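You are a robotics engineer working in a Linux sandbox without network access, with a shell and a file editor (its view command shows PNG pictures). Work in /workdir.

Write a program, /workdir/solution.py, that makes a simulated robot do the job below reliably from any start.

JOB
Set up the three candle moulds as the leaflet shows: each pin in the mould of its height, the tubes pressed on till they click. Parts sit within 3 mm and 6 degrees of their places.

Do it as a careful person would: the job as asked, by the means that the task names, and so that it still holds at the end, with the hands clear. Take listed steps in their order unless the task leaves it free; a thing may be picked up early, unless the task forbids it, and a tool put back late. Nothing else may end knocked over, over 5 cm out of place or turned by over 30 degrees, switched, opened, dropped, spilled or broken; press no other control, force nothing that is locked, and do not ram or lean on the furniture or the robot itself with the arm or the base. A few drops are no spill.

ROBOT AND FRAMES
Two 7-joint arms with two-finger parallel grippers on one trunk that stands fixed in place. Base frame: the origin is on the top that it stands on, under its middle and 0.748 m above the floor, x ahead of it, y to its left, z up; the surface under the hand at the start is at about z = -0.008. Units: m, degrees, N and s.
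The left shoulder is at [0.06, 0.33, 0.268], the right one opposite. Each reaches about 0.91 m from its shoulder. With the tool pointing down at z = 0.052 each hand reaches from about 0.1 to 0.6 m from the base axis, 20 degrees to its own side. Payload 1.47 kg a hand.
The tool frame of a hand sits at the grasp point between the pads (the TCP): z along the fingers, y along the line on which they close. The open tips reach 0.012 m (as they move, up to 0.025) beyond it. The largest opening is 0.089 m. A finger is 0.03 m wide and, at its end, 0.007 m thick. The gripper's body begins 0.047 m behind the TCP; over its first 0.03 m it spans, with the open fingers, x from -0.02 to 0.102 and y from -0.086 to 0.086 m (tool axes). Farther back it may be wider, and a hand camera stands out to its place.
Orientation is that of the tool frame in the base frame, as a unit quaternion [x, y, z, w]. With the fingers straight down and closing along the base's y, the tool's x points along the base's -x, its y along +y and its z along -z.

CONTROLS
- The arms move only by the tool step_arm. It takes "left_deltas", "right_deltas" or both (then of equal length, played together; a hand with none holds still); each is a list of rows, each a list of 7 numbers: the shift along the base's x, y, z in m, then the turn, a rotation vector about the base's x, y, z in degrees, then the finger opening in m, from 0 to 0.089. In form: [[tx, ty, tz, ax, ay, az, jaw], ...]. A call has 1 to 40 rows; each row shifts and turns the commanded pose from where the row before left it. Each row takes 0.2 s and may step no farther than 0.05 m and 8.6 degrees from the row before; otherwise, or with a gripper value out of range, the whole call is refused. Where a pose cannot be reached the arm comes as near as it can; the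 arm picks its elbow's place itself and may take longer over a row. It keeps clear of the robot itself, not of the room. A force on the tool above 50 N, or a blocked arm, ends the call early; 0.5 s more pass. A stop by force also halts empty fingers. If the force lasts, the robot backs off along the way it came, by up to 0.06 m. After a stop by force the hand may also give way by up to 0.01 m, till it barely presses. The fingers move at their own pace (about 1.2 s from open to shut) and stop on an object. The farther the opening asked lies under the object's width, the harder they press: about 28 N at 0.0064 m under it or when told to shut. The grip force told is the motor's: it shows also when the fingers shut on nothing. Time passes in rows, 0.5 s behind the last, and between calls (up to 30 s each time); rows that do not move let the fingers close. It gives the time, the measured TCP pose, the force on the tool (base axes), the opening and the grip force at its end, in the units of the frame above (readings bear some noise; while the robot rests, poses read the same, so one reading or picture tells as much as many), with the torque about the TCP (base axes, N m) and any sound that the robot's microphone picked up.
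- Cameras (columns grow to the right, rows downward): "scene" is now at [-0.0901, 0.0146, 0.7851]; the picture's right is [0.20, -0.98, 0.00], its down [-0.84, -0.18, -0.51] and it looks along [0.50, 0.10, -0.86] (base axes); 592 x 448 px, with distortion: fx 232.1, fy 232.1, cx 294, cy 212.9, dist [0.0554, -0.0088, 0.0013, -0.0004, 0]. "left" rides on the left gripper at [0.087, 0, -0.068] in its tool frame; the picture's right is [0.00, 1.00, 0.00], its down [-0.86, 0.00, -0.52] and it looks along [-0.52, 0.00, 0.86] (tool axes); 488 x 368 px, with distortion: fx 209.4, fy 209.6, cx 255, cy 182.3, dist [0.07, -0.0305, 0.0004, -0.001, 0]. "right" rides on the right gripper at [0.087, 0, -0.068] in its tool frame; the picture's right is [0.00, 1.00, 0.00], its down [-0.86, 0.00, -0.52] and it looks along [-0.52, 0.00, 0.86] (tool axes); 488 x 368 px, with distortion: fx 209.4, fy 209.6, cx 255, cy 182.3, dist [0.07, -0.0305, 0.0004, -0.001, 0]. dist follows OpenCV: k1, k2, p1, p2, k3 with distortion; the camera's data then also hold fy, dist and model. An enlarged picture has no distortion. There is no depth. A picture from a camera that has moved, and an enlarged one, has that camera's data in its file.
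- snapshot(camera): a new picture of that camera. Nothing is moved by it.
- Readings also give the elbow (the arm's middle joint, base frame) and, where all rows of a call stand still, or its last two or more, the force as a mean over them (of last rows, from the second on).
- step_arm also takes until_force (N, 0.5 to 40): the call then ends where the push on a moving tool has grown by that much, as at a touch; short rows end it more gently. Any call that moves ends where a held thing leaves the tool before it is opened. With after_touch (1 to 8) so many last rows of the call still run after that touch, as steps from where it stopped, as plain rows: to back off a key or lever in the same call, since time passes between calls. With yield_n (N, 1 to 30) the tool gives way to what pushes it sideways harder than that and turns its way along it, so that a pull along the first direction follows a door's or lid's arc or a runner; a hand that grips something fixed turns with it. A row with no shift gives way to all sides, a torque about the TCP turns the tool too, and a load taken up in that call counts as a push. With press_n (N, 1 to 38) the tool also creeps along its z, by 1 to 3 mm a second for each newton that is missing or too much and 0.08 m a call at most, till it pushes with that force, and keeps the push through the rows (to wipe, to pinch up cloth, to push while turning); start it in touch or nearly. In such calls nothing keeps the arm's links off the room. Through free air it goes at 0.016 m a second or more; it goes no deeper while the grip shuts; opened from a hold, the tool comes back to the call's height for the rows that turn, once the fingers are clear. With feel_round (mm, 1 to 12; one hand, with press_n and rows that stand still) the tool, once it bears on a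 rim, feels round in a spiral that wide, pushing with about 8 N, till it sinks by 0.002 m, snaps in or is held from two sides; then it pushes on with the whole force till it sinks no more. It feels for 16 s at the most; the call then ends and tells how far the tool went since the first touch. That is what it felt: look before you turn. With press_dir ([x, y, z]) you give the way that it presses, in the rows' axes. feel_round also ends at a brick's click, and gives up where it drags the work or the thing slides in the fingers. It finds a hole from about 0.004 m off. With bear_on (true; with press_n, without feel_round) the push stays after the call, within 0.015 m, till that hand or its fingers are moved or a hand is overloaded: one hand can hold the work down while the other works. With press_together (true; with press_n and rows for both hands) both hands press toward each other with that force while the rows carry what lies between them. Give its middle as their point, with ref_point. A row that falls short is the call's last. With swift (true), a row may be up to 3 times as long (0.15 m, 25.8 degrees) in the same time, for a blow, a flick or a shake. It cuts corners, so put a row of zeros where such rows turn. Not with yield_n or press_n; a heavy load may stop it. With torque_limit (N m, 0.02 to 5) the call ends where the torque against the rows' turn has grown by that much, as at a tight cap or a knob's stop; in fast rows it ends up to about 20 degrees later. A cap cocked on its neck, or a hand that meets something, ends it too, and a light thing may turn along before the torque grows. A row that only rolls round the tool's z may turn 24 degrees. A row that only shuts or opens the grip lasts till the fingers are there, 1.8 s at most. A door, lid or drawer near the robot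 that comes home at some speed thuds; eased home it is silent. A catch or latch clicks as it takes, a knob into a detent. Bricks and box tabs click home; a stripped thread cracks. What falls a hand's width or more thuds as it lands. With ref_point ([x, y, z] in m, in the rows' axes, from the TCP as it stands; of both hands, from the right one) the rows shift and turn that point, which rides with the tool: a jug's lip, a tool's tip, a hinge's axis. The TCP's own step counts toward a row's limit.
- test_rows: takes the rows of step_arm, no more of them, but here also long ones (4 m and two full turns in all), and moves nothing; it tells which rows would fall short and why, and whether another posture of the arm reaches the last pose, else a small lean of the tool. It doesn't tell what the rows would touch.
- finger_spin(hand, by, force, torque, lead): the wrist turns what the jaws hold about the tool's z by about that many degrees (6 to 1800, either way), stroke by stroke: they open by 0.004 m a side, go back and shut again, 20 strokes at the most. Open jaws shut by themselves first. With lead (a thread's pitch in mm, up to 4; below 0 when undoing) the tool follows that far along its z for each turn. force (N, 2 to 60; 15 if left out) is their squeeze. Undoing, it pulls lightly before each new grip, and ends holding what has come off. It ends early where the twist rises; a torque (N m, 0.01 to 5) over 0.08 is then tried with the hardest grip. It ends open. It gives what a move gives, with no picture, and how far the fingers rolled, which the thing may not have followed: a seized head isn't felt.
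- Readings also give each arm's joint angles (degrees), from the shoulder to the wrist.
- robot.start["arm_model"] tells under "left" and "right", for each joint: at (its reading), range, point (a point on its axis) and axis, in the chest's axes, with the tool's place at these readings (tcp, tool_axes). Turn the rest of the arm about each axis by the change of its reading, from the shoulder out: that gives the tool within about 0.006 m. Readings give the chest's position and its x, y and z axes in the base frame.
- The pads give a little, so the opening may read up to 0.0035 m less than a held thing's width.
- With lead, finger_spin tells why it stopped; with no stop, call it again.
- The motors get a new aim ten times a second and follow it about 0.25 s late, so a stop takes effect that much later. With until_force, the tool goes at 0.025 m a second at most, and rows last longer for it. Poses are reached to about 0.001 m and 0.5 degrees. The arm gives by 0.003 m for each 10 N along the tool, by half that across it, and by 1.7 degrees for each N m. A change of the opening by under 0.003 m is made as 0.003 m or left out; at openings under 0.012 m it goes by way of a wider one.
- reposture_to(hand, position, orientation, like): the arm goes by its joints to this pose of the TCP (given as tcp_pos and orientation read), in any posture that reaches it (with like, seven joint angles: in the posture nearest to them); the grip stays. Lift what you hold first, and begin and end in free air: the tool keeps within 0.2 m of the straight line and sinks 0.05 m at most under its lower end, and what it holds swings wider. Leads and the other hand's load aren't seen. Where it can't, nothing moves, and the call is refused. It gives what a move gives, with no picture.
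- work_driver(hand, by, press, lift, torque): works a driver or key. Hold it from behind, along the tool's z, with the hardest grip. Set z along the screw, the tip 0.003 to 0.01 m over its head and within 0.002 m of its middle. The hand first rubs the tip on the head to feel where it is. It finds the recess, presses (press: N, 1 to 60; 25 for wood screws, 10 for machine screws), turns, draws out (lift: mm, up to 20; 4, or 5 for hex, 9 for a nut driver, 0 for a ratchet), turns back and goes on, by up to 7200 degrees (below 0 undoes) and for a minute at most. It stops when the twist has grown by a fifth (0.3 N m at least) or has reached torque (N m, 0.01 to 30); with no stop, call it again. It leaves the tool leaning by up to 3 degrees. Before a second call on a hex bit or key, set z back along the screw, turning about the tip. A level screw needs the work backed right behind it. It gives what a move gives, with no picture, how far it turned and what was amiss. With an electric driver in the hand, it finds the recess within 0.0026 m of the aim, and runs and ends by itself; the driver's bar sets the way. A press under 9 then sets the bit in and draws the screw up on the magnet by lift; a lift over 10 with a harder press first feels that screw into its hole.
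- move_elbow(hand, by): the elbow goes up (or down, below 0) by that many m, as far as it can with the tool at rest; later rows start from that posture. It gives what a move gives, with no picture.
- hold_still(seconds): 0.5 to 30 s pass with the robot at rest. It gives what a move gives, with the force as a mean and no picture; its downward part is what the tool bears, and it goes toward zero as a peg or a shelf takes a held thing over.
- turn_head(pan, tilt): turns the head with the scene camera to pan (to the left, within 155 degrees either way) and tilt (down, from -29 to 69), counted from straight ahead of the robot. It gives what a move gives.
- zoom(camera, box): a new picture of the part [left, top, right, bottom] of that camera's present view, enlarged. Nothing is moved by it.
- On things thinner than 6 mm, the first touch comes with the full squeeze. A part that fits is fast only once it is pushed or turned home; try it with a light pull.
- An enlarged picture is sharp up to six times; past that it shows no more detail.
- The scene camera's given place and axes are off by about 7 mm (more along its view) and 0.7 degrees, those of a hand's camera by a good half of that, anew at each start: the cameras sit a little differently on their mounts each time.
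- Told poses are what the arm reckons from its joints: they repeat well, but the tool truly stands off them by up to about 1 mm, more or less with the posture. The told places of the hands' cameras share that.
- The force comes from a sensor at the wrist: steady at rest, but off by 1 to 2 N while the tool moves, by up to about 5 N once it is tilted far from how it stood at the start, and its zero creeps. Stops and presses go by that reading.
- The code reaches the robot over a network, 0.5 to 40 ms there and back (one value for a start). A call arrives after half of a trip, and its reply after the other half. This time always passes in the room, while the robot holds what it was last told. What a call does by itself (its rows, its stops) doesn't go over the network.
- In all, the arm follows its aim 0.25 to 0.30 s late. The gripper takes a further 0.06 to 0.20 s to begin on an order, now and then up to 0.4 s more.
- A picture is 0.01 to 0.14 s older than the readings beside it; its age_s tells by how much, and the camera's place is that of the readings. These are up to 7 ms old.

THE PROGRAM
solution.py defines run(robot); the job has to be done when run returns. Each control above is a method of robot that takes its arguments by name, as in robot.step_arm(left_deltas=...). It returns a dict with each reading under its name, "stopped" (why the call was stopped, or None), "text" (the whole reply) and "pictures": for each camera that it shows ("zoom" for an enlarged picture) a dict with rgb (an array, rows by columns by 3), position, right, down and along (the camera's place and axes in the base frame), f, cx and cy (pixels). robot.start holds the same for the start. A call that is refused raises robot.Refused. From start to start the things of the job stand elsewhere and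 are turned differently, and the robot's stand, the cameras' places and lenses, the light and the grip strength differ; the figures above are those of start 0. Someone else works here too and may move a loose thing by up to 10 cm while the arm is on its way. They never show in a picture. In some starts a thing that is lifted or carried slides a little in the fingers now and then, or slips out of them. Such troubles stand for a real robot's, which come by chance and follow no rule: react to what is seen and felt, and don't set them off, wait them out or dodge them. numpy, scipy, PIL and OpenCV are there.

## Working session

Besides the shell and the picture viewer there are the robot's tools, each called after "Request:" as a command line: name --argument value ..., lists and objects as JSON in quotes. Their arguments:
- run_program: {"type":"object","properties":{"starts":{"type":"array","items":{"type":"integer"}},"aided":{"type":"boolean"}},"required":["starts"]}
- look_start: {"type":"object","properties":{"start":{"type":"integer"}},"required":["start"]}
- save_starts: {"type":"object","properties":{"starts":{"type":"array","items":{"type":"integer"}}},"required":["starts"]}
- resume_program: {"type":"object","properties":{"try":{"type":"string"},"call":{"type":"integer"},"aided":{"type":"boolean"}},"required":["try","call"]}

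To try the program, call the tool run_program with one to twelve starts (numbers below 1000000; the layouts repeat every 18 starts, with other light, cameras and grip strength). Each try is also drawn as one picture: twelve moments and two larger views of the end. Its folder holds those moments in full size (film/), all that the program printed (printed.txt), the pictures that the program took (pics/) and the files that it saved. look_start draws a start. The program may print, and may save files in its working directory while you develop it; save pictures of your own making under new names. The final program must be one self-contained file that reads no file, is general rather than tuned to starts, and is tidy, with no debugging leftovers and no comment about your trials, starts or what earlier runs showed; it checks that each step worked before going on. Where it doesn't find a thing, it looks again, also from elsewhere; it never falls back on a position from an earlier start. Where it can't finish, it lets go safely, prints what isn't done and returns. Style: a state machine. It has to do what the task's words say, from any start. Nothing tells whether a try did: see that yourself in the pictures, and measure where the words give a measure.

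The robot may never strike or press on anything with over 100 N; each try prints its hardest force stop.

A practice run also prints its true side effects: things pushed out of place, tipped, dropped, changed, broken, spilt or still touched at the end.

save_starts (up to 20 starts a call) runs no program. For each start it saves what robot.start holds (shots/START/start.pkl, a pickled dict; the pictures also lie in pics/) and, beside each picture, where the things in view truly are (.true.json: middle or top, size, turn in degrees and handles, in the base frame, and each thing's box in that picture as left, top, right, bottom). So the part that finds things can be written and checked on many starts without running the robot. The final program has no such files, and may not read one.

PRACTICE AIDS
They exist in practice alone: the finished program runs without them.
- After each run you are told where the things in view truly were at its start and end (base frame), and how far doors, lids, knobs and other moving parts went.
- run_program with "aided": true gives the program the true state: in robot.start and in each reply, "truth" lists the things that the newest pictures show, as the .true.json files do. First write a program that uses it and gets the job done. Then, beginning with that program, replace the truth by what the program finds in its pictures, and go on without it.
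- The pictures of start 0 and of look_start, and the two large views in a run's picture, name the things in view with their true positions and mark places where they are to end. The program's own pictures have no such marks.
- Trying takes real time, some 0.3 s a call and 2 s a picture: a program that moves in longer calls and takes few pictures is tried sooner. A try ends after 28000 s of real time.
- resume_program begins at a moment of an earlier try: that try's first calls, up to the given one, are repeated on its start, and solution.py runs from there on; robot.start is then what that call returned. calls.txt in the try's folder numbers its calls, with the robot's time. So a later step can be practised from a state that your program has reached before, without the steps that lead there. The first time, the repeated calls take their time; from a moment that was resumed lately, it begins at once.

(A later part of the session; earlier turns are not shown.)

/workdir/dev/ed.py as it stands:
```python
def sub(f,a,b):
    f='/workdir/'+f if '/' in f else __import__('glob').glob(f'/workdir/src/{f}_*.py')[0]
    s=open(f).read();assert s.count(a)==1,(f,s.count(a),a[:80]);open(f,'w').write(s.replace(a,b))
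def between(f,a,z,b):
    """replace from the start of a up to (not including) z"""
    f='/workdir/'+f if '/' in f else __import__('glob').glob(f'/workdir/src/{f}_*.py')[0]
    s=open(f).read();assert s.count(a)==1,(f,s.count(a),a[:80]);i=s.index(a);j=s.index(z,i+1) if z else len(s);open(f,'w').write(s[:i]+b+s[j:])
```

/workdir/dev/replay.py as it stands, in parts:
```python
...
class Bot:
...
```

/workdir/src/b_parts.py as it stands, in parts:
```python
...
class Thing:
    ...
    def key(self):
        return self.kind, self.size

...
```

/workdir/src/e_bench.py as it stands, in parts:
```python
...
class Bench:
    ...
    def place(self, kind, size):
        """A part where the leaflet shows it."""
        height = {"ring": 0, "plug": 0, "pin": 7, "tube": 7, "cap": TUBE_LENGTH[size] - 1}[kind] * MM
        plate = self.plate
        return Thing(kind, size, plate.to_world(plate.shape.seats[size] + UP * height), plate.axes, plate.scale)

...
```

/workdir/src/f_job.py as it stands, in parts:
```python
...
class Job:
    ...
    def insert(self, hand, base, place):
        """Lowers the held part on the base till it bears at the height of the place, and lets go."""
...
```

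Request:
run_program --starts '[75,76,77,78]' --aided true

```text
start 75: the program ran to its end; ended at 145 s after 71 calls; force stops 0; side effects: none; picture: runs/024_start75/film.png
truly, at the start (base frame, m): mould plate middle [0.254, 0.099, 0.006], turned -49.0 degrees; small mould plug middle [0.364, 0.371, 0.012], turned -96.0 degrees; small centring cap middle [0.229, -0.302, 0.008], turned -95.0 degrees; medium mould plug middle [0.356, 0.294, 0.012], turned -96.0 degrees; medium wick pin middle [0.268, 0.449, 0.042], turned -96.0 degrees; medium centring cap middle [0.236, -0.22, 0.008], turned -95.0 degrees; large mould plug middle [0.372, 0.447, 0.012], turned -96.0 degrees; long wick pin middle [0.262, 0.381, 0.049], turned -96.0 degrees; large centring cap middle [0.243, -0.138, 0.008], turned -95.0 degrees; small mould tube middle [0.295, -0.286, 0.018], turned -29.0 degrees; medium mould tube middle [0.341, -0.146, 0.034], turned -95.0 degrees; large mould tube middle [0.334, -0.228, 0.041], turned -95.0 degrees; leaflet middle [0.564, 0.143, 0.13], turned -92.0 degrees; yellow t-shirt middle [0.525, -0.336, 0.032], its own corners (two of the hem, then the upper outer ends) [[0.426, -0.359, 0.001], [0.517, -0.371, -0.001], [0.587, -0.414, 0.002], [0.499, -0.238, -0.001]], the middle of its top edge [0.622, -0.304, 0.008], 23% lying open; tube tray middle [0.285, -0.224, 0.003], turned -95.0 degrees
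truly, at the end (base frame, m): mould plate middle [0.254, 0.099, 0.006], turned -49.0 degrees; small mould plug middle [0.364, 0.371, 0.012], turned -96.0 degrees; small centring cap middle [0.229, -0.302, 0.008], turned -95.0 degrees; medium mould plug middle [0.333, 0.139, 0.008], turned 99.0 degrees; medium wick pin middle [0.268, 0.449, 0.042], turned -96.0 degrees; medium centring cap middle [0.236, -0.22, 0.008], turned -95.0 degrees; large mould plug middle [0.372, 0.447, 0.012], turned -96.0 degrees; long wick pin middle [0.263, 0.38, 0.049], turned -96.0 degrees; large centring cap middle [0.243, -0.138, 0.008], turned -95.0 degrees; small mould tube middle [0.295, -0.286, 0.018], turned -29.0 degrees; medium mould tube middle [0.341, -0.146, 0.034], turned -95.0 degrees; large mould tube middle [0.334, -0.228, 0.041], turned -95.0 degrees; plug tray middle [0.32, 0.376, 0.007], turned -96.0 degrees; leaflet middle [0.564, 0.143, 0.13], turned -92.0 degrees; tube tray middle [0.285, -0.224, 0.003], turned -95.0 degrees; yellow t-shirt middle [0.525, -0.336, 0.032], its own corners (two of the hem, then the upper outer ends) [[0.426, -0.359, 0.001], [0.517, -0.371, -0.001], [0.587, -0.414, 0.002], [0.499, -0.238, -0.001]], the middle of its top edge [0.622, -0.304, 0.008], 23% lying open
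[69] Setback in MOUNT: the medium plug slipped out of the left hand.
[69] CRASH Traceback (most recent call last):
  File "solution.py", line 1811, in run
    R.job=Job(R);R.job.run()
                 ~~~~~~~~~^^
  File "solution.py", line 1192, in run
    state = getattr(self, state.name.lower())()
  File "solution.py", line 1792, in g
    r=f(*a,**k)
  File "solution.py", line 1408, in find
    self.search_region(self.nearer(centre), centre, [place.kind])
                                                     ^^^^^
UnboundLocalError: cannot access local variable 'place' where it is not associated with a value

start 76: the program ran to its end; ended at 358 s after 218 calls; force stops 1, the hardest at 144 N; side effects: none; picture: runs/024_start76/film.png
truly, at the start (base frame, m): mould plate middle [0.312, 0.196, 0.0], turned -143.0 degrees; small mould plug middle [0.375, 0.442, 0.006], turned -91.0 degrees; small centring cap middle [0.271, -0.246, 0.002], turned -91.0 degrees; medium mould plug middle [0.374, 0.369, 0.006], turned -91.0 degrees; medium centring cap middle [0.273, -0.161, 0.002], turned -91.0 degrees; large mould plug middle [0.377, 0.515, 0.006], turned -91.0 degrees; large centring cap middle [0.275, -0.076, 0.002], turned -91.0 degrees; small mould tube middle [0.341, -0.222, 0.012], turned 86.0 degrees; medium mould tube middle [0.368, -0.078, 0.026], turned -91.0 degrees; large mould tube middle [0.367, -0.151, 0.017], turned 18.0 degrees; leaflet middle [0.585, 0.088, 0.125], turned -87.0 degrees; yellow t-shirt middle [0.566, -0.258, 0.026], its own corners (two of the hem, then the upper outer ends) [[0.469, -0.288, -0.005], [0.561, -0.293, -0.006], [0.633, -0.331, -0.004], [0.534, -0.162, -0.007]], the middle of its top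 edge [0.662, -0.22, 0.003], 23% lying open; tube tray middle [0.32, -0.162, -0.003], turned -91.0 degrees; plug tray middle [0.333, 0.443, 0.001], turned -91.0 degrees
truly, at the end (base frame, m): mould plate middle [0.308, 0.222, 0.0], turned -143.0 degrees; small mould plug middle [0.335, 0.102, 0.002], turned 175.0 degrees; small centring cap middle [0.271, -0.246, 0.002], turned -91.0 degrees; medium mould plug middle [0.309, 0.222, 0.011], turned -91.0 degrees; medium centring cap middle [0.273, -0.161, 0.002], turned -91.0 degrees; large mould plug middle [0.24, 0.17, 0.011], turned -151.0 degrees; large centring cap middle [0.275, -0.076, 0.002], turned -91.0 degrees; small mould tube middle [0.341, -0.222, 0.012], turned 86.0 degrees; medium mould tube middle [0.368, -0.078, 0.026], turned -91.0 degrees; large mould tube middle [0.367, -0.151, 0.017], turned 18.0 degrees; tube tray middle [0.32, -0.162, -0.003], turned -91.0 degrees; leaflet middle [0.585, 0.088, 0.125], turned -87.0 degrees; plug tray middle [0.331, 0.451, 0.001], turned -90.0 degrees; yellow t-shirt middle [0.566, -0.258, 0.026], its own corners (two of the hem, then the upper outer ends) [[0.469, -0.288, -0.005], [0.561, -0.293, -0.006], [0.633, -0.331, -0.004], [0.534, -0.162, -0.007]], the middle of its top edge [0.662, -0.22, 0.003], 23% lying open; iron middle [0.104, 0.918, 0.211], turned -91.0 degrees; creased cotton square middle [0.457, 0.909, 0.133], its own corners [[0.282, 1.062, 0.134], [0.271, 0.796, 0.132], [0.615, 0.771, 0.135], [0.626, 1.037, 0.133]], 100% lying open
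truly, parts that move: iron heat dial turns from 0 (shut) to 270 (open) degrees: 0 at the start, 0 to 0 on the way, 0 at the end
[69] Setback in MOUNT: the small plug slipped out of the left hand.
[181] Setback in HAND_OVER: the right hand did not get hold of the small plug.
[207] Setback in LET_GO: the left hand has no clear way to [0.2 0.2 0.2].
[216] Setback in PICK: the small plug is not where it was.
[216] CRASH Traceback (most recent call last):
  File "solution.py", line 1811, in run
    R.job=Job(R);R.job.run()
                 ~~~~~~~~~^^
  File "solution.py", line 1192, in run
    state = getattr(self, state.name.lower())()
  File "solution.py", line 1792, in g
    r=f(*a,**k)
  File "solution.py", line 1408, in find
    self.search_region(self.nearer(centre), centre, [place.kind])
                                                     ^^^^^
UnboundLocalError: cannot access local variable 'place' where it is not associated with a value

start 77: the program ran to its end; ended at 149 s after 71 calls; force stops 0; side effects: none; picture: runs/024_start77/film.png
truly, at the start (base frame, m): mould plate middle [0.342, 0.082, 0.001], turned 129.0 degrees; small mould plug middle [0.421, 0.379, 0.008], turned -91.0 degrees; short wick pin middle [0.307, 0.306, 0.033], turned -91.0 degrees; small centring cap middle [0.33, -0.304, 0.005], turned -79.0 degrees; medium mould plug middle [0.42, 0.295, 0.008], turned -91.0 degrees; medium wick pin middle [0.309, 0.456, 0.041], turned -91.0 degrees; medium centring cap middle [0.316, -0.228, 0.005], turned -79.0 degrees; large mould plug middle [0.422, 0.462, 0.008], turned -91.0 degrees; long wick pin middle [0.306, 0.379, 0.049], turned -91.0 degrees; large centring cap middle [0.301, -0.152, 0.005],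 turned -79.0 degrees; small mould tube middle [0.487, -0.381, 0.011], turned -23.0 degrees; medium mould tube middle [0.392, -0.135, 0.032], turned -79.0 degrees; large mould tube middle [0.387, -0.204, 0.022], turned -6.0 degrees; yellow t-shirt middle [0.607, -0.316, 0.027], its own corners (two of the hem, then the upper outer ends) [[0.51, -0.346, -0.004], [0.601, -0.351, -0.006], [0.674, -0.39, -0.003], [0.575, -0.22, -0.006]], the middle of its top edge [0.702, -0.278, 0.003], 23% lying open; leaflet middle [0.626, 0.084, 0.125], turned -87.0 degrees; tube tray middle [0.361, -0.22, -0.001], turned -79.0 degrees
truly, at the end (base frame, m): mould plate middle [0.342, 0.082, 0.001], turned 129.0 degrees; small mould plug middle [0.412, 0.095, 0.009], turned -86.0 degrees; short wick pin middle [0.307, 0.305, 0.033], turned -91.0 degrees; small centring cap middle [0.33, -0.304, 0.005], turned -79.0 degrees; medium mould plug middle [0.42, 0.295, 0.008], turned -91.0 degrees; medium wick pin middle [0.309, 0.456, 0.041], turned -91.0 degrees; medium centring cap middle [0.316, -0.228, 0.005], turned -79.0 degrees; large mould plug middle [0.422, 0.462, 0.008], turned -91.0 degrees; long wick pin middle [0.306, 0.379, 0.049], turned -91.0 degrees; large centring cap middle [0.301, -0.152, 0.005], turned -79.0 degrees; small mould tube middle [0.487, -0.381, 0.011], turned -23.0 degrees; medium mould tube middle [0.392, -0.135, 0.032], turned -79.0 degrees; large mould tube middle [0.387, -0.204, 0.022], turned -6.0 degrees; leaflet middle [0.626, 0.084, 0.125], turned -87.0 degrees; plug tray middle [0.373, 0.38, 0.004], turned -91.0 degrees; tube tray middle [0.361, -0.22, -0.001], turned -79.0 degrees
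[69] Setback in MOUNT: the small plug slipped out of the left hand.
[69] CRASH Traceback (most recent call last):
  File "solution.py", line 1811, in run
    R.job=Job(R);R.job.run()
                 ~~~~~~~~~^^
  File "solution.py", line 1192, in run
    state = getattr(self, state.name.lower())()
  File "solution.py", line 1792, in g
    r=f(*a,**k)
  File "solution.py", line 1408, in find
    self.search_region(self.nearer(centre), centre, [place.kind])
                                                     ^^^^^
UnboundLocalError: cannot access local variable 'place' where it is not associated with a value

start 78: the program ran to its end; ended at 148 s after 72 calls; force stops 1, the hardest at 50 N; side effects: none; picture: runs/024_start78/film.png
truly, at the start (base frame, m): mould plate middle [0.286, 0.05, 0.001], turned -5.0 degrees; small mould plug middle [0.366, 0.388, 0.007], turned -95.0 degrees; short wick pin middle [0.254, 0.326, 0.03], turned -95.0 degrees; small centring cap middle [0.301, -0.305, 0.004], turned -90.0 degrees; medium mould plug middle [0.36, 0.309, 0.007], turned -95.0 degrees; medium wick pin middle [0.266, 0.466, 0.038], turned -95.0 degrees; medium centring cap middle [0.302, -0.217, 0.004], turned -90.0 degrees; large mould plug middle [0.373, 0.467, 0.007], turned -95.0 degrees; long wick pin middle [0.261, 0.395, 0.045], turned -95.0 degrees; large centring cap middle [0.302, -0.129, 0.004], turned -90.0 degrees; small mould tube middle [0.356, -0.306, 0.014], turned -147.0 degrees; medium mould tube middle [0.391, -0.129, 0.03], turned -90.0 degrees; large mould tube middle [0.414, -0.212, 0.02], turned 89.0 degrees; yellow t-shirt middle [0.595, -0.308, 0.026], its own corners (two of the hem, then the upper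 outer ends) [[0.498, -0.34, -0.004], [0.59, -0.344, -0.006], [0.663, -0.381, -0.004], [0.561, -0.213, -0.007]], the middle of its top edge [0.689, -0.269, 0.003], 23% lying open; leaflet middle [0.575, 0.076, 0.125], turned -93.0 degrees; tube tray middle [0.346, -0.217, -0.002], turned -90.0 degrees
truly, at the end (base frame, m): mould plate middle [0.286, 0.05, 0.001], turned -5.0 degrees; small mould plug middle [0.369, 0.279, 0.018], turned -106.0 degrees; short wick pin middle [0.254, 0.326, 0.03], turned -95.0 degrees; small centring cap middle [0.301, -0.305, 0.004], turned -90.0 degrees; medium mould plug middle [0.36, 0.309, 0.007], turned -95.0 degrees; medium wick pin middle [0.266, 0.466, 0.038], turned -95.0 degrees; medium centring cap middle [0.302, -0.217, 0.004], turned -90.0 degrees; large mould plug middle [0.373, 0.467, 0.007], turned -95.0 degrees; long wick pin middle [0.261, 0.395, 0.045], turned -95.0 degrees; large centring cap middle [0.302, -0.129, 0.004], turned -90.0 degrees; small mould tube middle [0.356, -0.306, 0.014], turned -147.0 degrees; medium mould tube middle [0.391, -0.129, 0.03], turned -90.0 degrees; large mould tube middle [0.414, -0.212, 0.02], turned 89.0 degrees; plug tray middle [0.321, 0.392, 0.003], turned -95.0 degrees; leaflet middle [0.575, 0.076, 0.125], turned -93.0 degrees
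[70] Setback in MOUNT: the small plug slipped out of the left hand.
[70] CRASH Traceback (most recent call last):
  File "solution.py", line 1811, in run
    R.job=Job(R);R.job.run()
                 ~~~~~~~~~^^
  File "solution.py", line 1192, in run
    state = getattr(self, state.name.lower())()
  File "solution.py", line 1792, in g
    r=f(*a,**k)
  File "solution.py", line 1408, in find
    self.search_region(self.nearer(centre), centre, [place.kind])
                                                     ^^^^^
UnboundLocalError: cannot access local variable 'place' where it is not associated with a value
```

```bash
cd /workdir && python3 - <<'E'
import sys;sys.path.insert(0,'dev')
from ed import *
sub('f','centre, [place.kind])','centre, self.key[:1])')
E
grep -h -B2 "limit at 50" runs/024*/log.txt | cut -c1-150; python3 - <<'E'
import sys;sys.path.insert(0,'/workdir/dev')
from replay import *
for run in ('024_start76','024_start78','016_start58'):
  for i,(m,k,r) in enumerate(Bot(run,0).calls):
    if not isinstance(r,str) and 'limit at 50' in (r.get('stopped') or ''): print(i+1,r['stopped'],{a:(len(b),np.round(b[0],4).tolist()) if 'delt' in a else b for a,b in k.items()})
E
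grep -h "==\|PRINT\|found\|FAULT" runs/024_start76/log.txt | tail -32 | cut -c1-150
```

```text
  #12 zoom l 
  #13 26.5 l repo [239.5  54.3  68.8] yaw 85 [ 55  -9   2 157   0  32 141] F [0.0, 0.2, -0.1]  w 0.0/20  
  #14 31.6 l step? [239.3  54.2  27. ] yaw 84  F [-0.7, -0.5, 0.4]  w 2.8/1 row 24 (left hand): the force on the tool passed its limit at 50 N (the re
14 stopped in row 24 (left hand): the force on the tool passed its limit at 50 N (the readings are from after the stop); the commanded pose is now the measured one {'left_deltas': (33, [-0.0, 0.0, -0.002, -0.0049, 0.0002, 0.0038, 0.0]), 'until_force': 4.0}
41 stopped in row 14 (left hand): the force on the tool passed its limit at 50 N (the readings are from after the stop); the commanded pose is now the measured one {'left_deltas': (17, [0.0, -0.0, -0.0038, 0.003, 0.006, 0.0026, 0.0]), 'until_force': 4.0}
PRINT Setback in MOUNT: the small plug slipped out of the left hand.
== LET_GO ('plug', 0) t 145.1 cpu 31
== FIND ('plug', 0) t 145.1 cpu 31
    found ('plug', 0) small plug [390.  285.1   0.2] tilt 176.7 sc 0.45 err [  0.   -1.9 -13.8] ttilt 9
== PICK ('plug', 1) t 163.2 cpu 35
== MOUNT ('plug', 1) t 180.9 cpu 36
== PRESS ('plug', 1) t 190.5 cpu 36
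== VERIFY ('plug', 1) t 209.7 cpu 37
== PICK ('plug', 2) t 215.1 cpu 37
== MOUNT ('plug', 2) t 231.6 cpu 38
== PRESS ('plug', 2) t 241.9 cpu 39
== VERIFY ('plug', 2) t 255.4 cpu 39
== PICK ('plug', 0) t 260.9 cpu 39
== HAND_OVER ('plug', 0) t 277.7 cpu 41
PRINT Setback in HAND_OVER: the right hand did not get hold of the small plug.
== LET_GO ('plug', 0) t 301.0 cpu 41
  #183 REFUSED reposture_to [0.248, 0.176, 0.252] [ 55. -22.  -0. 135. 165. -62. -85.] it found no way there; nothing moved
  #185 REFUSED reposture_to [0.248, 0.176, 0.252] [ 55. -22.  -0. 135. 165. -62. -85.] it found no way there; nothing moved
  #187 REFUSED reposture_to [0.248, 0.176, 0.252] [ 55. -22.  -0. 135. 165. -62. -85.] it found no way there; nothing moved
  #189 REFUSED reposture_to [0.248, 0.176, 0.252] [ 55. -22.  -0. 135. 165. -62. -85.] it found no way there; nothing moved
  #191 REFUSED reposture_to [0.248, 0.176, 0.272] [ 56. -23.  -1. 132. 165. -65. -86.] it found no way there; nothing moved
  #193 REFUSED reposture_to [0.248, 0.176, 0.298] [ 56. -23.  -2. 128. 165. -69. -87.] it found no way there; nothing moved
  #195 REFUSED reposture_to [0.248, 0.176, 0.322] [ 57. -23.  -2. 124. 165. -74. -88.] it found no way there; nothing moved
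  #197 REFUSED reposture_to [0.248, 0.176, 0.347] [ 58. -23.  -3. 120. 165. -78. -89.] it found no way there; nothing moved
  #199 REFUSED reposture_to [0.248, 0.176, 0.372] [ 58. -22.  -3. 115. 165. -81. -90.] it found no way there; nothing moved
  #201 REFUSED reposture_to [0.248, 0.176, 0.397] [ 59. -21.  -4. 110. 165. -85. -91.] it found no way there; nothing moved
PRINT Setback in LET_GO: the left hand has no clear way to [0.2 0.2 0.2].
== PICK ('plug', 0) t 337.7 cpu 42
PRINT Setback in PICK: the small plug is not where it was.
== LET_GO ('plug', 0) t 357.6 cpu 43
== FIND ('plug', 0) t 357.6 cpu 43
PRINT CRASH Traceback (most recent call last):
```

```bash
cd /workdir && ls && cat build.sh && wc -l src/*
```

```text
build.sh
dev
mont.py
pics
runs
shots
solution.py
src
start0
#!/bin/sh
# ./build.sh        -> final program ; ./build.sh dev [faults file] -> with logging wrapper
cd /workdir; if [ "$1" = dev ]; then cat src/*.py $2 dev/wrap.py > solution.py; else cat src/*.py > solution.py; fi; python3 -c "import ast;ast.parse(open('solution.py').read())"
   86 src/a_base.py
  192 src/b_parts.py
  372 src/c_vision.py
  272 src/d_arm.py
  229 src/e_bench.py
  580 src/f_job.py
 1731 total
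```

```bash
cd /workdir && cat src/a_base.py src/b_parts.py src/d_arm.py
```

```text
"""Sets up three candle moulds on their plate: plugs, pins, tubes, caps.

The parts are found by matching their outlines to the edges in the hand
cameras' pictures. A state machine takes one part after the other from where
it lies to its place, and looks again before and after every contact.
"""
import copy
import enum
import functools
import itertools
from typing import NamedTuple

import cv2
import numpy as np
from scipy.spatial import cKDTree
from scipy.spatial.transform import Rotation

MM = 0.001
UP = np.array([0.0, 0.0, 1.0])


# ---------------------------------------------------------------- geometry

def length(v):
    return float(np.linalg.norm(v))


def unit(v):
    return np.asarray(v, float) / max(length(v), 1e-12)


def flat(v):
    """The level part of a vector."""
    return np.asarray(v, float) * [1, 1, 0]


def turn(axis, degrees):
    """The matrix of a turn about an axis."""
    return cv2.Rodrigues(unit(axis) * np.radians(degrees))[0]


def rotation_vector(matrix):
    return Rotation.from_matrix(matrix).as_rotvec()


def angle(a, b):
    """The angle between two vectors, in degrees."""
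    return float(np.degrees(np.arccos(np.clip(unit(a) @ unit(b), -1, 1))))


def turn_between(first, second):
    """The turn from one set of axes to another, as a rotation vector in degrees."""
    return np.degrees(rotation_vector(second @ first.T))


def swing(a, b):
    """The shortest turn that takes direction a to direction b."""
    return turn(np.cross(a, b), angle(a, b))


def heading(v):
    return float(np.degrees(np.arctan2(v[1], v[0])))


def wrap(degrees, period=360.0):
    return (degrees + period / 2) % period - period / 2


def attitude(yaw, lean=0.0):
    """Axes whose z leans from upright towards the heading yaw."""
    return turn(UP, yaw) @ turn([0, 1, 0], lean)


def pointing_down(yaw, tilt=0.0):
    """Tool axes with the camera's side towards yaw; a tilt raises that side."""
    return turn(UP, yaw) @ turn([1, 0, 0], 180) @ turn([0, 1, 0], tilt)


def grid(*axes):
    """All combinations of the values given for each coordinate, one a row."""
    return np.stack(np.meshgrid(*axes, indexing="ij"), -1).reshape(-1, len(axes)).astype(float)


def steps(low, high, step):
    """Even steps from low to high, none longer than step."""
    return np.linspace(low, high, int(np.ceil(abs(high - low) / step - 1e-9)) + 1)


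# ------------------------------------------------------------------- parts

KINDS = ("plug", "pin", "tube", "cap")
SIZES = ("small", "medium", "large")
RED, YELLOW, TEAL, GREY, BROWN, MIRROR = range(6)

# Proportions of the kit in mm; its scale is measured on the plate.
TUBE_RADIUS = (17.0, 20.0, 23.0)
TUBE_LENGTH = (50.0, 65.0, 80.0)
RING_PITCH = 92.0
PLATE_HALF = (140.0, 45.0)
PLATE_THICKNESS = 10.0


def circle(radius, height, count):
    a = np.linspace(0, 2 * np.pi, count, endpoint=False)
    return np.c_[radius * np.cos(a), radius * np.sin(a), np.full(count, height)]


def straight_edges(bars):
    """Points and tangents along straight edges, each given by its two ends."""
    points, tangents = np.zeros((0, 3)), np.zeros((0, 3))
    for start, end in np.array(bars, float):
        along = np.linspace(start, end, int(np.linalg.norm(end - start) ** 0.6) + 2)[1:-1]
        points = np.vstack([points, along])
        tangents = np.vstack([tangents, np.tile(unit(end - start), (len(along), 1))])
    return points, tangents


class Shape:
    """A turned part, with its foot at the origin and z as its axis. Measures are given in mm.

    solids: (inner radius, outer radius, bottom, top) of the rings that it is made of.
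    rims: (radius, height) of its round edges.
    bars: the ends of its straight edges.
    """

    def __init__(self, colour, solids, rims, bars=()):
        self.solids = np.array(solids, float) * MM
        self.radius, self.height = self.solids[:, 1].max(), self.solids[:, 3].max()
        rounds = np.vstack([circle(radius, z, int(1.6 * radius) + 4) for radius, z in rims])
        points, tangents = straight_edges(bars)
        self.points = np.vstack([rounds, points]) * MM
        self.tangents = np.vstack([np.cross(UP, rounds) / np.hypot(*rounds.T[:2])[:, None], tangents])
        self.walls = np.array([(outer, z) for _, outer, bottom, top in solids if top - bottom > 3.5
                               for z in steps(bottom + 1.5, top - 1.5, 3.5)]) * MM
        self.paint = np.vstack([circle((inner + outer) / 2, z, 6) for inner, outer, bottom, top in solids
                                for z in steps(bottom + 1, top - 1, 20)[1:]]) * MM
        self.colours = np.full(len(self.paint), colour)
        self.hull = np.vstack([circle(outer, z, int(outer) + 3) for _, outer, bottom, top in solids
                               for z in steps(bottom, top, 7)]) * MM

    def outline(self, eye):
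        """Points and tangents of the edges that show from the eye."""
        radius, z = np.tile(self.walls, (2, 1)).T
        spread = np.arccos(np.clip(radius / (np.hypot(eye[0], eye[1]) + 1e-9), 0, 1))
        a = np.arctan2(eye[1], eye[0]) + spread * np.repeat([1, -1], len(self.walls))
        sides = np.c_[radius * np.cos(a), radius * np.sin(a), z][spread > 0.3]
        points = np.vstack([self.points, sides])
        tangents = np.vstack([self.tangents, np.tile(UP, (len(sides), 1))])
        shown = ~self.hides(points, eye, -0.3 * MM)
        return points[shown], tangents[shown]

    def hides(self, points, eye, margin):
        """Which points the part, grown by the margin, hides from the eye."""
        inner, outer, bottom, top = (self.solids + np.array([-1, 1, -1, 1]) * margin).T[:, :, None]
        ray = eye - points + 1e-9
        ends = np.array([bottom - points[:, 2], top - points[:, 2]]) / ray[:, 2]
        enter, leave = np.clip(np.sort(ends, axis=0), 0, 1)
        a, b = (ray[:, :2] ** 2).sum(1), (ray[:, :2] * points[:, :2]).sum(1)
        along = np.array([np.clip(-b / a, enter, leave), enter, leave])
        radii = np.sqrt(np.abs(a * along ** 2 + 2 * b * along + (points[:, :2] ** 2).sum(1)))
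        return ((leave > enter) & (radii[0] < outer) & (radii.max(0) > inner)).any(0)


class PlateShape:
    """The plate with its three rings: origin in the middle of its top, x towards the large ring."""

    def __init__(self):
        ends = np.array([(1, 1, 0), (1, -1, 0), (-1, -1, 0), (-1, 1, 0)]) * [*PLATE_HALF, 0]
        points, tangents = straight_edges([(ends[i - 1], ends[i]) for i in range(4)])
        self.border = points * MM, tangents
        self.seats = np.outer([-1, 0, 1], [RING_PITCH * MM, 0, 0])
        self.rings = [shape_of("ring", size) for size in range(3)]
        self.paint = np.vstack([ring.paint + seat for ring, seat in zip(self.rings, self.seats)])
        self.colours = np.concatenate([ring.colours for ring in self.rings])
        self.hull = grid(*(steps(-half, half, 6) for half in PLATE_HALF), [0]) * MM
        self.radius, self.height = PLATE_HALF[0] * MM, 0.0

    def outline(self, eye):
        edges = [self.border]
        for ring, seat in zip(self.rings, self.seats):
            points, tangents = ring.outline(eye - seat)
            edges.append((points + seat, tangents))
        return [np.vstack(rows) for rows in zip(*edges)]


@functools.lru_cache(maxsize=None)
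def shape_of(kind, size):
    r, tall = TUBE_RADIUS[size], TUBE_LENGTH[size]
    if kind == "plug":
        return Shape(size, [(0, r + 2.7, 0, 7), (0, r - 2.5, 7, 18.4), (0, r - 5.2, 18.4, 21.4)],
                     [(r + 2.7, 1), (r + 2.7, 6.8), (r - 2.5, 8), (r - 2.5, 18.3), (r - 5.2, 21.4), (3.7, 21.4)])
    if kind == "pin":
        return Shape(MIRROR, [(0, 2, 0, tall + 16)], [(1.2, 0), (1.2, tall + 16)])
    if kind == "tube":
        return Shape(GREY, [(r - 2, r, 0, tall)], [(r, 0.5), (r - 2, 0), (r, tall - 0.5), (r - 2, tall)])
    if kind == "cap":
        return Shape(size, [(r + 0.7, r + 3.7, 0, 8), (r - 2.3, r + 3.7, 8, 12), (2.4, 7.4, 8, 14)],
                     [(r + 3.7, 0.2), (r + 0.7, 0), (r + 3.7, 11.7), (r - 2.3, 12), (r - 2.3, 8),
                      (7.4, 13.8), (7.4, 8), (2.4, 14)],
                     [((x * 7, y, 12), (x * (r - 2), y, 12)) for x in (-1, 1) for y in (-3, 3)])
    if kind == "stand":
        return Shape(BROWN, [(0, 11, 0, 16)], [(11, 0), (11, 16)])
    if kind == "ring":
        return Shape(size, [(r + 3.5, r + 8, 0, 4.3), (r + 5.5, r + 8, 4.3, 6)],
                     [(r + 8, 0.4), (r + 8, 5.6), (r + 3.5, 4.3), (r + 3.5, 0)])
    return PlateShape()


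class Thing:
    """A part of the kit at the place where it is believed to be."""

    def __init__(self, kind, size, foot, axes, scale):
        self.kind, self.size, self.scale = kind, size, scale
        self.foot, self.axes = np.array(foot, float), axes
        self.shape = shape_of(kind, size)
        self.score = 0.0

    def __str__(self):
        return f"{SIZES[self.size]} {self.kind}"

    @property
    def key(self):
        return self.kind, self.size

    @property
    def axis(self):
        return self.axes[:, 2]

    @property
    def radius(self):
        return self.shape.radius * self.scale

    @property
    def height(self):
        return self.shape.height * self.scale

    @property
    def middle(self):
        return self.foot + self.axis * self.height / 2

    @property
    def top(self):
        return self.foot + self.axis * self.height

    @property
    def hull(self):
        return self.to_world(self.shape.hull)

    @property
    def lies(self):
        """Whether it is on its side."""
        return abs(self.axis[2]) < 0.75

    def to_world(self, points):
        return self.foot + self.scale * np.asarray(points) @ self.axes.T

    def to_own(self, points):
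        return (points - self.foot) @ self.axes / self.scale

    def moved(self, shift=0.0, rotation=np.eye(3), about=None):
        """A copy that is turned about a point (its middle if none is given), then shifted."""
        about = self.middle if about is None else about
        other = copy.copy(self)
        other.foot, other.axes = about + rotation @ (self.foot - about) + shift, rotation @ self.axes
        return other

    def facing(self, direction):
        """If both ends of the part are alike, the one towards the direction is taken as its top."""
        if self.kind in ("pin", "tube") and self.axis @ direction < 0:
            return self.moved(0, turn(self.axes[:, 0], 180))
        return self

    def outline(self, eye):
        points, tangents = self.shape.outline(self.to_own(eye))
        return self.to_world(points), tangents @ self.axes.T

    def hides(self, points, eye):
        return self.shape.hides(self.to_own(points), self.to_own(eye), 0.3 * MM)


# --------------------------------------------------------------------- arms

class Trouble(Exception):
    """A step has not worked out."""


class OutOfReach(Trouble):
    """The arm cannot take a pose."""


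USUAL = np.radians([0, 0, 0, 120, 0, 57, 0])
TURNED_OVER = np.radians([46, -20, -35, 160, 155, -40, 0])  # Reaches close to the arm's own column.


def is_turned_over(joints):
    return abs(joints[4]) > np.pi / 2


class Arm:
    """The kinematics of one arm."""

    def __init__(self, start, side):
        model, chest = start["arm_model"][side], np.array(start["chest position"])
        self.home = np.radians(model["at"])
        self.limits = np.radians(np.add(model["range"], np.outer([6, 6, 6, 3, 6, 6, 12], [1, -1]))).T
        self.points = model["point"] + chest
        self.directions = [unit(axis) for axis in model["axis"]]
        self.tool = Pose(model["tcp"] + chest, np.transpose(model["tool_axes"]))
        self.shoulder = self.points[0]

    def azimuth(self, point):
        return heading(point - self.shoulder)

    def forward(self, joints):
        """The tool's pose, and how it shifts and turns with each joint."""
        rotation, shift, points, directions = np.eye(3), np.zeros(3), [], []
        for direction, point, change in zip(self.directions, self.points, joints - self.home):
            points.append(rotation @ point + shift)
            directions.append(rotation @ direction)
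            own = cv2.Rodrigues(direction * change)[0]
            rotation, shift = rotation @ own, shift + rotation @ (point - own @ point)
        pose = Pose(rotation @ self.tool.tcp + shift, rotation @ self.tool.axes)
        return pose, np.c_[np.cross(directions, pose.tcp - points), directions].T

    def settle(self, pose, joints):
        """Joint angles that reach the pose in the same posture as the given ones, or None."""
        wanted, weights = joints, np.repeat([1, 0.3], 3)
        kept = np.array([0, 0, not is_turned_over(joints), 0, 1, 0, 0])
        for count in range(60):
            reached, rates = self.forward(joints)
            rates = rates * weights[:, None]
            error = np.r_[pose.tcp - reached.tcp, rotation_vector(pose.axes @ reached.axes.T)] * weights
            damping = 1e-3 if count < 15 else 1e-5
            step = np.linalg.solve(rates.T @ rates + damping * np.diag(kept + 1),
                                   rates.T @ error + damping * kept * (wanted - joints))
            joints = np.clip(joints + step / max(np.abs(step).max() / 0.4, 1), *self.limits)
            if count > 15 and np.abs(step).max() < 1e-3:
                break
        return joints if length(error) < MM else None

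    def solve(self, pose, posture):
        """Joint angles that reach the pose in one of the postures, or None."""
        sense = self.directions[0][2]
        joints = posture.copy()
        joints[0] += sense * np.radians(self.azimuth(pose.backed(0.25).tcp))
        twist = self.forward(joints)[0].axes.T @ pose.axes
        joints[6] = sense * np.arctan2(twist[1, 0] - twist[0, 1], twist[0, 0] + twist[1, 1])
        return self.settle(pose, joints)

    def postures(self, *poses):
        """The postures in which all the poses are reached; the wrist is turned over only where it has to be."""
        def serves(posture, roll=0):
            return all(self.solve(pose.rolled(roll), posture) is not None for pose in poses)

        if serves(USUAL):
            return [USUAL]
        close = length(flat(poses[0].tcp - self.shoulder)) < 0.25 and not serves(USUAL, 180)
        return [TURNED_OVER] if close and serves(TURNED_OVER) else []

    def wrist_turn(self, posture):
        """The joint angles, high over the table, by which the arm changes to a posture from the other one."""
        upper = [55 * np.sign(self.shoulder[1]), -22, 0, 135]
        way = [np.radians(upper + wrist) for wrist in ([0, 62, 80], [0, 0, 80], [165, 0, -85], [165, -62, -85])]
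        return way if is_turned_over(posture) else way[::-1]


class Hand:
    """One arm's gripper and camera."""

    def __init__(self, robot, side):
        self.robot, self.side = robot, side
        self.outward = 1 if side == "left" else -1
        self.arm = Arm(robot.start, side)
        self.jaw, self.parked = FULL_OPENING, False
        self.held, self.held_width = None, 0.0
        self.clicks = 0
        self.height_error = 0.0
        self.read(robot.start)
        self.lens = robot.start["pictures"][side]
        self.eye = (self.lens["position"] - self.pose.tcp) @ self.pose.axes
        self.eye_axes = self.pose.axes.T @ np.c_[self.lens["right"], self.lens["down"], self.lens["along"]]
        self.mount_error = np.zeros(6)

    def read(self, reply):
        names = "tcp_pos", "orientation", "joint angles", "wrist_force", "moment"
        tcp, orientation, joints, force, moment = (np.array(reply[f"{self.side}_{name}"], float) for name in names)
        self.pose = Pose(tcp - UP * self.height_error, Rotation.from_quat(orientation).as_matrix())
        self.joints, self.wrench = np.radians(joints), np.array([force, moment])
        self.width, self.squeeze = reply[f"{self.side}_grip_width"], reply[f"{self.side}_gripper_force"]
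        self.stopped = reply["stopped"] or ""
        self.listen(reply)

    def listen(self, reply):
        self.clicks += any(sound in str(reply.get("heard")) for sound in ("snap", "click"))

    @property
    def load(self):
        """The held part, in the base frame."""
        return self.pose.to_world(self.held)

    def boxes(self, jaw=None):
        """Boxes, in tool axes, round the gripper and what it holds."""
        load = [[self.held.hull.min(0), self.held.hull.max(0)]] if self.held else np.zeros((0, 2, 3))
        return np.vstack([finger_boxes(self.width if jaw is None else jaw), BODY_BOXES, load])

    def look(self, point, span):
        """An enlarged picture that takes in about the span round the point."""
        lens = self.lens
        ray = ((point - self.pose.tcp) @ self.pose.axes - self.eye) @ self.eye_axes
        height, width = lens["rgb"].shape[:2]
        last = np.array([width - 1, height - 1])
        half = np.clip(span / ray[2] * lens["f"] / height, 1 / 6, 0.9) * last / 2
        middle = np.clip(lens["f"] * ray[:2] / ray[2] + [lens["cx"], lens["cy"]], half, last - half)
        reply = self.robot.zoom(camera=self.side, box=np.r_[middle - half, middle + half].round(1).tolist())
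        self.listen(reply)
        picture = reply["pictures"]["zoom"]
        picture = dict(picture, position=picture["position"] - UP * self.height_error)
        return View(picture, self.mount_error, self.pose, self.width)

    def viewpoint(self, point, yaw):
        """A pose whose camera looks down on the point from high up on the side given by yaw."""
        axes = pointing_down(yaw, -12)
        return Pose(point + 0.42 * attitude(yaw, 28)[:, 2] - axes @ self.eye, axes)

    def play(self, rows, **options):
        rows = [[*map(float, row), float(self.jaw)] for row in rows]
        try:
            reply = self.robot.step_arm(**{f"{self.side}_deltas": rows}, **options)
        except self.robot.Refused as refusal:
            raise Trouble(f"a move of the {self.side} hand was refused") from refusal
        self.read(reply)
        if any("out of reach" in name for name in reply):
            raise OutOfReach(f"the {self.side} arm fell short")

    def rows_through(self, poses, pace):
        rows = []
        for first, second in zip([self.pose, *poses], poses):
            shift, rotation = second.tcp - first.tcp, turn_between(first.axes, second.axes)
            count = int(max(length(shift) / pace, length(rotation) / 8)) + 1
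            rows += [np.r_[shift, rotation] / count] * count
        return rows if len(rows) <= 40 else self.rows_through(poses, 1.3 * pace)

    def move(self, *poses, pace=0.03):
        """Goes through the poses in straight lines."""
        self.play(self.rows_through(poses, pace))
        interrupted = self.stopped
        self.check_hold()
        if "left the tool" in interrupted:
            self.play(self.rows_through(poses[-1:], pace))
            interrupted = self.stopped
        if interrupted:
            raise Trouble(f"the {self.side} hand met something")

    def feel(self, *poses, pace=0.003):
        """Goes through the poses slowly, and tells whether it has stopped at a touch."""
        self.play(self.rows_through(poses, pace), until_force=4.0)
        touched = "force" in self.stopped
        self.check_hold()
        return touched

    def swing_to(self, pose, joints):
        """Goes to the pose by the joints, and tells whether the robot has agreed to."""
        try:
            self.read(self.robot.reposture_to(hand=self.side, position=pose.tcp.tolist(), like=np.degrees(joints).tolist(),
                                              orientation=Rotation.from_matrix(pose.axes).as_quat().tolist()))
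        except self.robot.Refused:
            return False
        self.check_hold()
        if length(self.pose.tcp - pose.tcp) > 0.01:
            raise Trouble(f"the {self.side} hand stopped on its way")
        return True

    def creep(self, unloaded, next_step):
        """From a touch, makes small steps by the load that is felt, then takes the load off.

        next_step gets the force and the torque, and gives a shift in mm or None at the end.
        """
        start, ordered = self.pose.tcp, np.zeros(3)
        for _ in range(24):
            shift = next_step(*(self.wrench - unloaded))
            if shift is None:
                break
            self.play([np.r_[shift * MM, 0, 0, 0], np.zeros(6)])
            ordered += shift * MM
        self.play(self.rows_through([self.pose.shifted(self.pose.tcp - start - ordered)], 0.01))
        self.check_hold()

    def push(self, unloaded, limit, height):
        """Pushes down, giving way sideways, till the force is at the limit, the TCP at the height, or something clicks."""
        clicks = self.clicks

        def next_step(force, _):
            if force[2] > limit or self.clicks > clicks or self.pose.tcp[2] < height:
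                return None
            return np.clip(0.3 * flat(force), -2, 2) - UP * np.clip(0.7 * (limit - force[2]) + 1, 1.5, 3)

        self.creep(unloaded, next_step)

    def edge_in(self, unloaded, height):
        """Slides a part that has caught on a rim off it, under a light load, till the TCP is at the height.

        The torque shows where it bears. A plug has to go away from there, a tube or a cap towards it.
        """
        def next_step(force, torque):
            if self.pose.tcp[2] < height:
                return None
            torque = torque - np.cross(self.load.foot - self.pose.tcp, force)
            bearing = np.cross(UP, torque) / max(force[2], 3) / self.held.radius
            sideways = (-0.7 if self.held.kind == "plug" else 0.7) * bearing + 0.15 * flat(force)
            return np.clip(sideways, -1, 1) - UP * np.clip((3.5 - force[2]) / 2.5, -1, 1.4)

        self.creep(unloaded, next_step)

    def set_jaw(self, jaw):
        if abs(jaw - self.jaw) > 0.5 * MM:
            self.jaw = min(jaw, FULL_OPENING)
            self.play([np.zeros(6)])

    def take(self, part, width):
        """Closes the fingers on a part that is this wide between them; plugs are soft and get a light grip."""
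        self.set_jaw(width - 8 * MM if part.kind == "plug" else 0.0)
        if not max(width - 4.5 * MM, width / 2) < self.width < width + 2.5 * MM:
            return False
        part = self.pose.to_tool(part).facing([-1, 0, -1])
        self.held = part.moved([0, -part.middle[1], 0], swing(part.axis, part.axis * [1, 0, 1]))
        self.held_width = self.width
        return True

    def release(self):
        self.held = None
        self.set_jaw(self.width + 16 * MM)

    def rest(self):
        """Lets the hand settle, and checks that it still holds its part."""
        self.read(self.robot.hold_still(seconds=0.5))
        self.check_hold()

    def check_hold(self):
        if self.held and (self.squeeze < 3 or "left the tool" in self.stopped):
            self.read(self.robot.hold_still(seconds=1.5))
        if self.held and self.width < self.held_width - 2.5 * MM:
            raise Dropped(self)


class Dropped(Trouble):
    """A part is no longer between the fingers."""

    def __init__(self, hand):
        super().__init__(f"the {hand.held} slipped out of the {hand.side} hand")
        self.part, hand.held = hand.load, None
```

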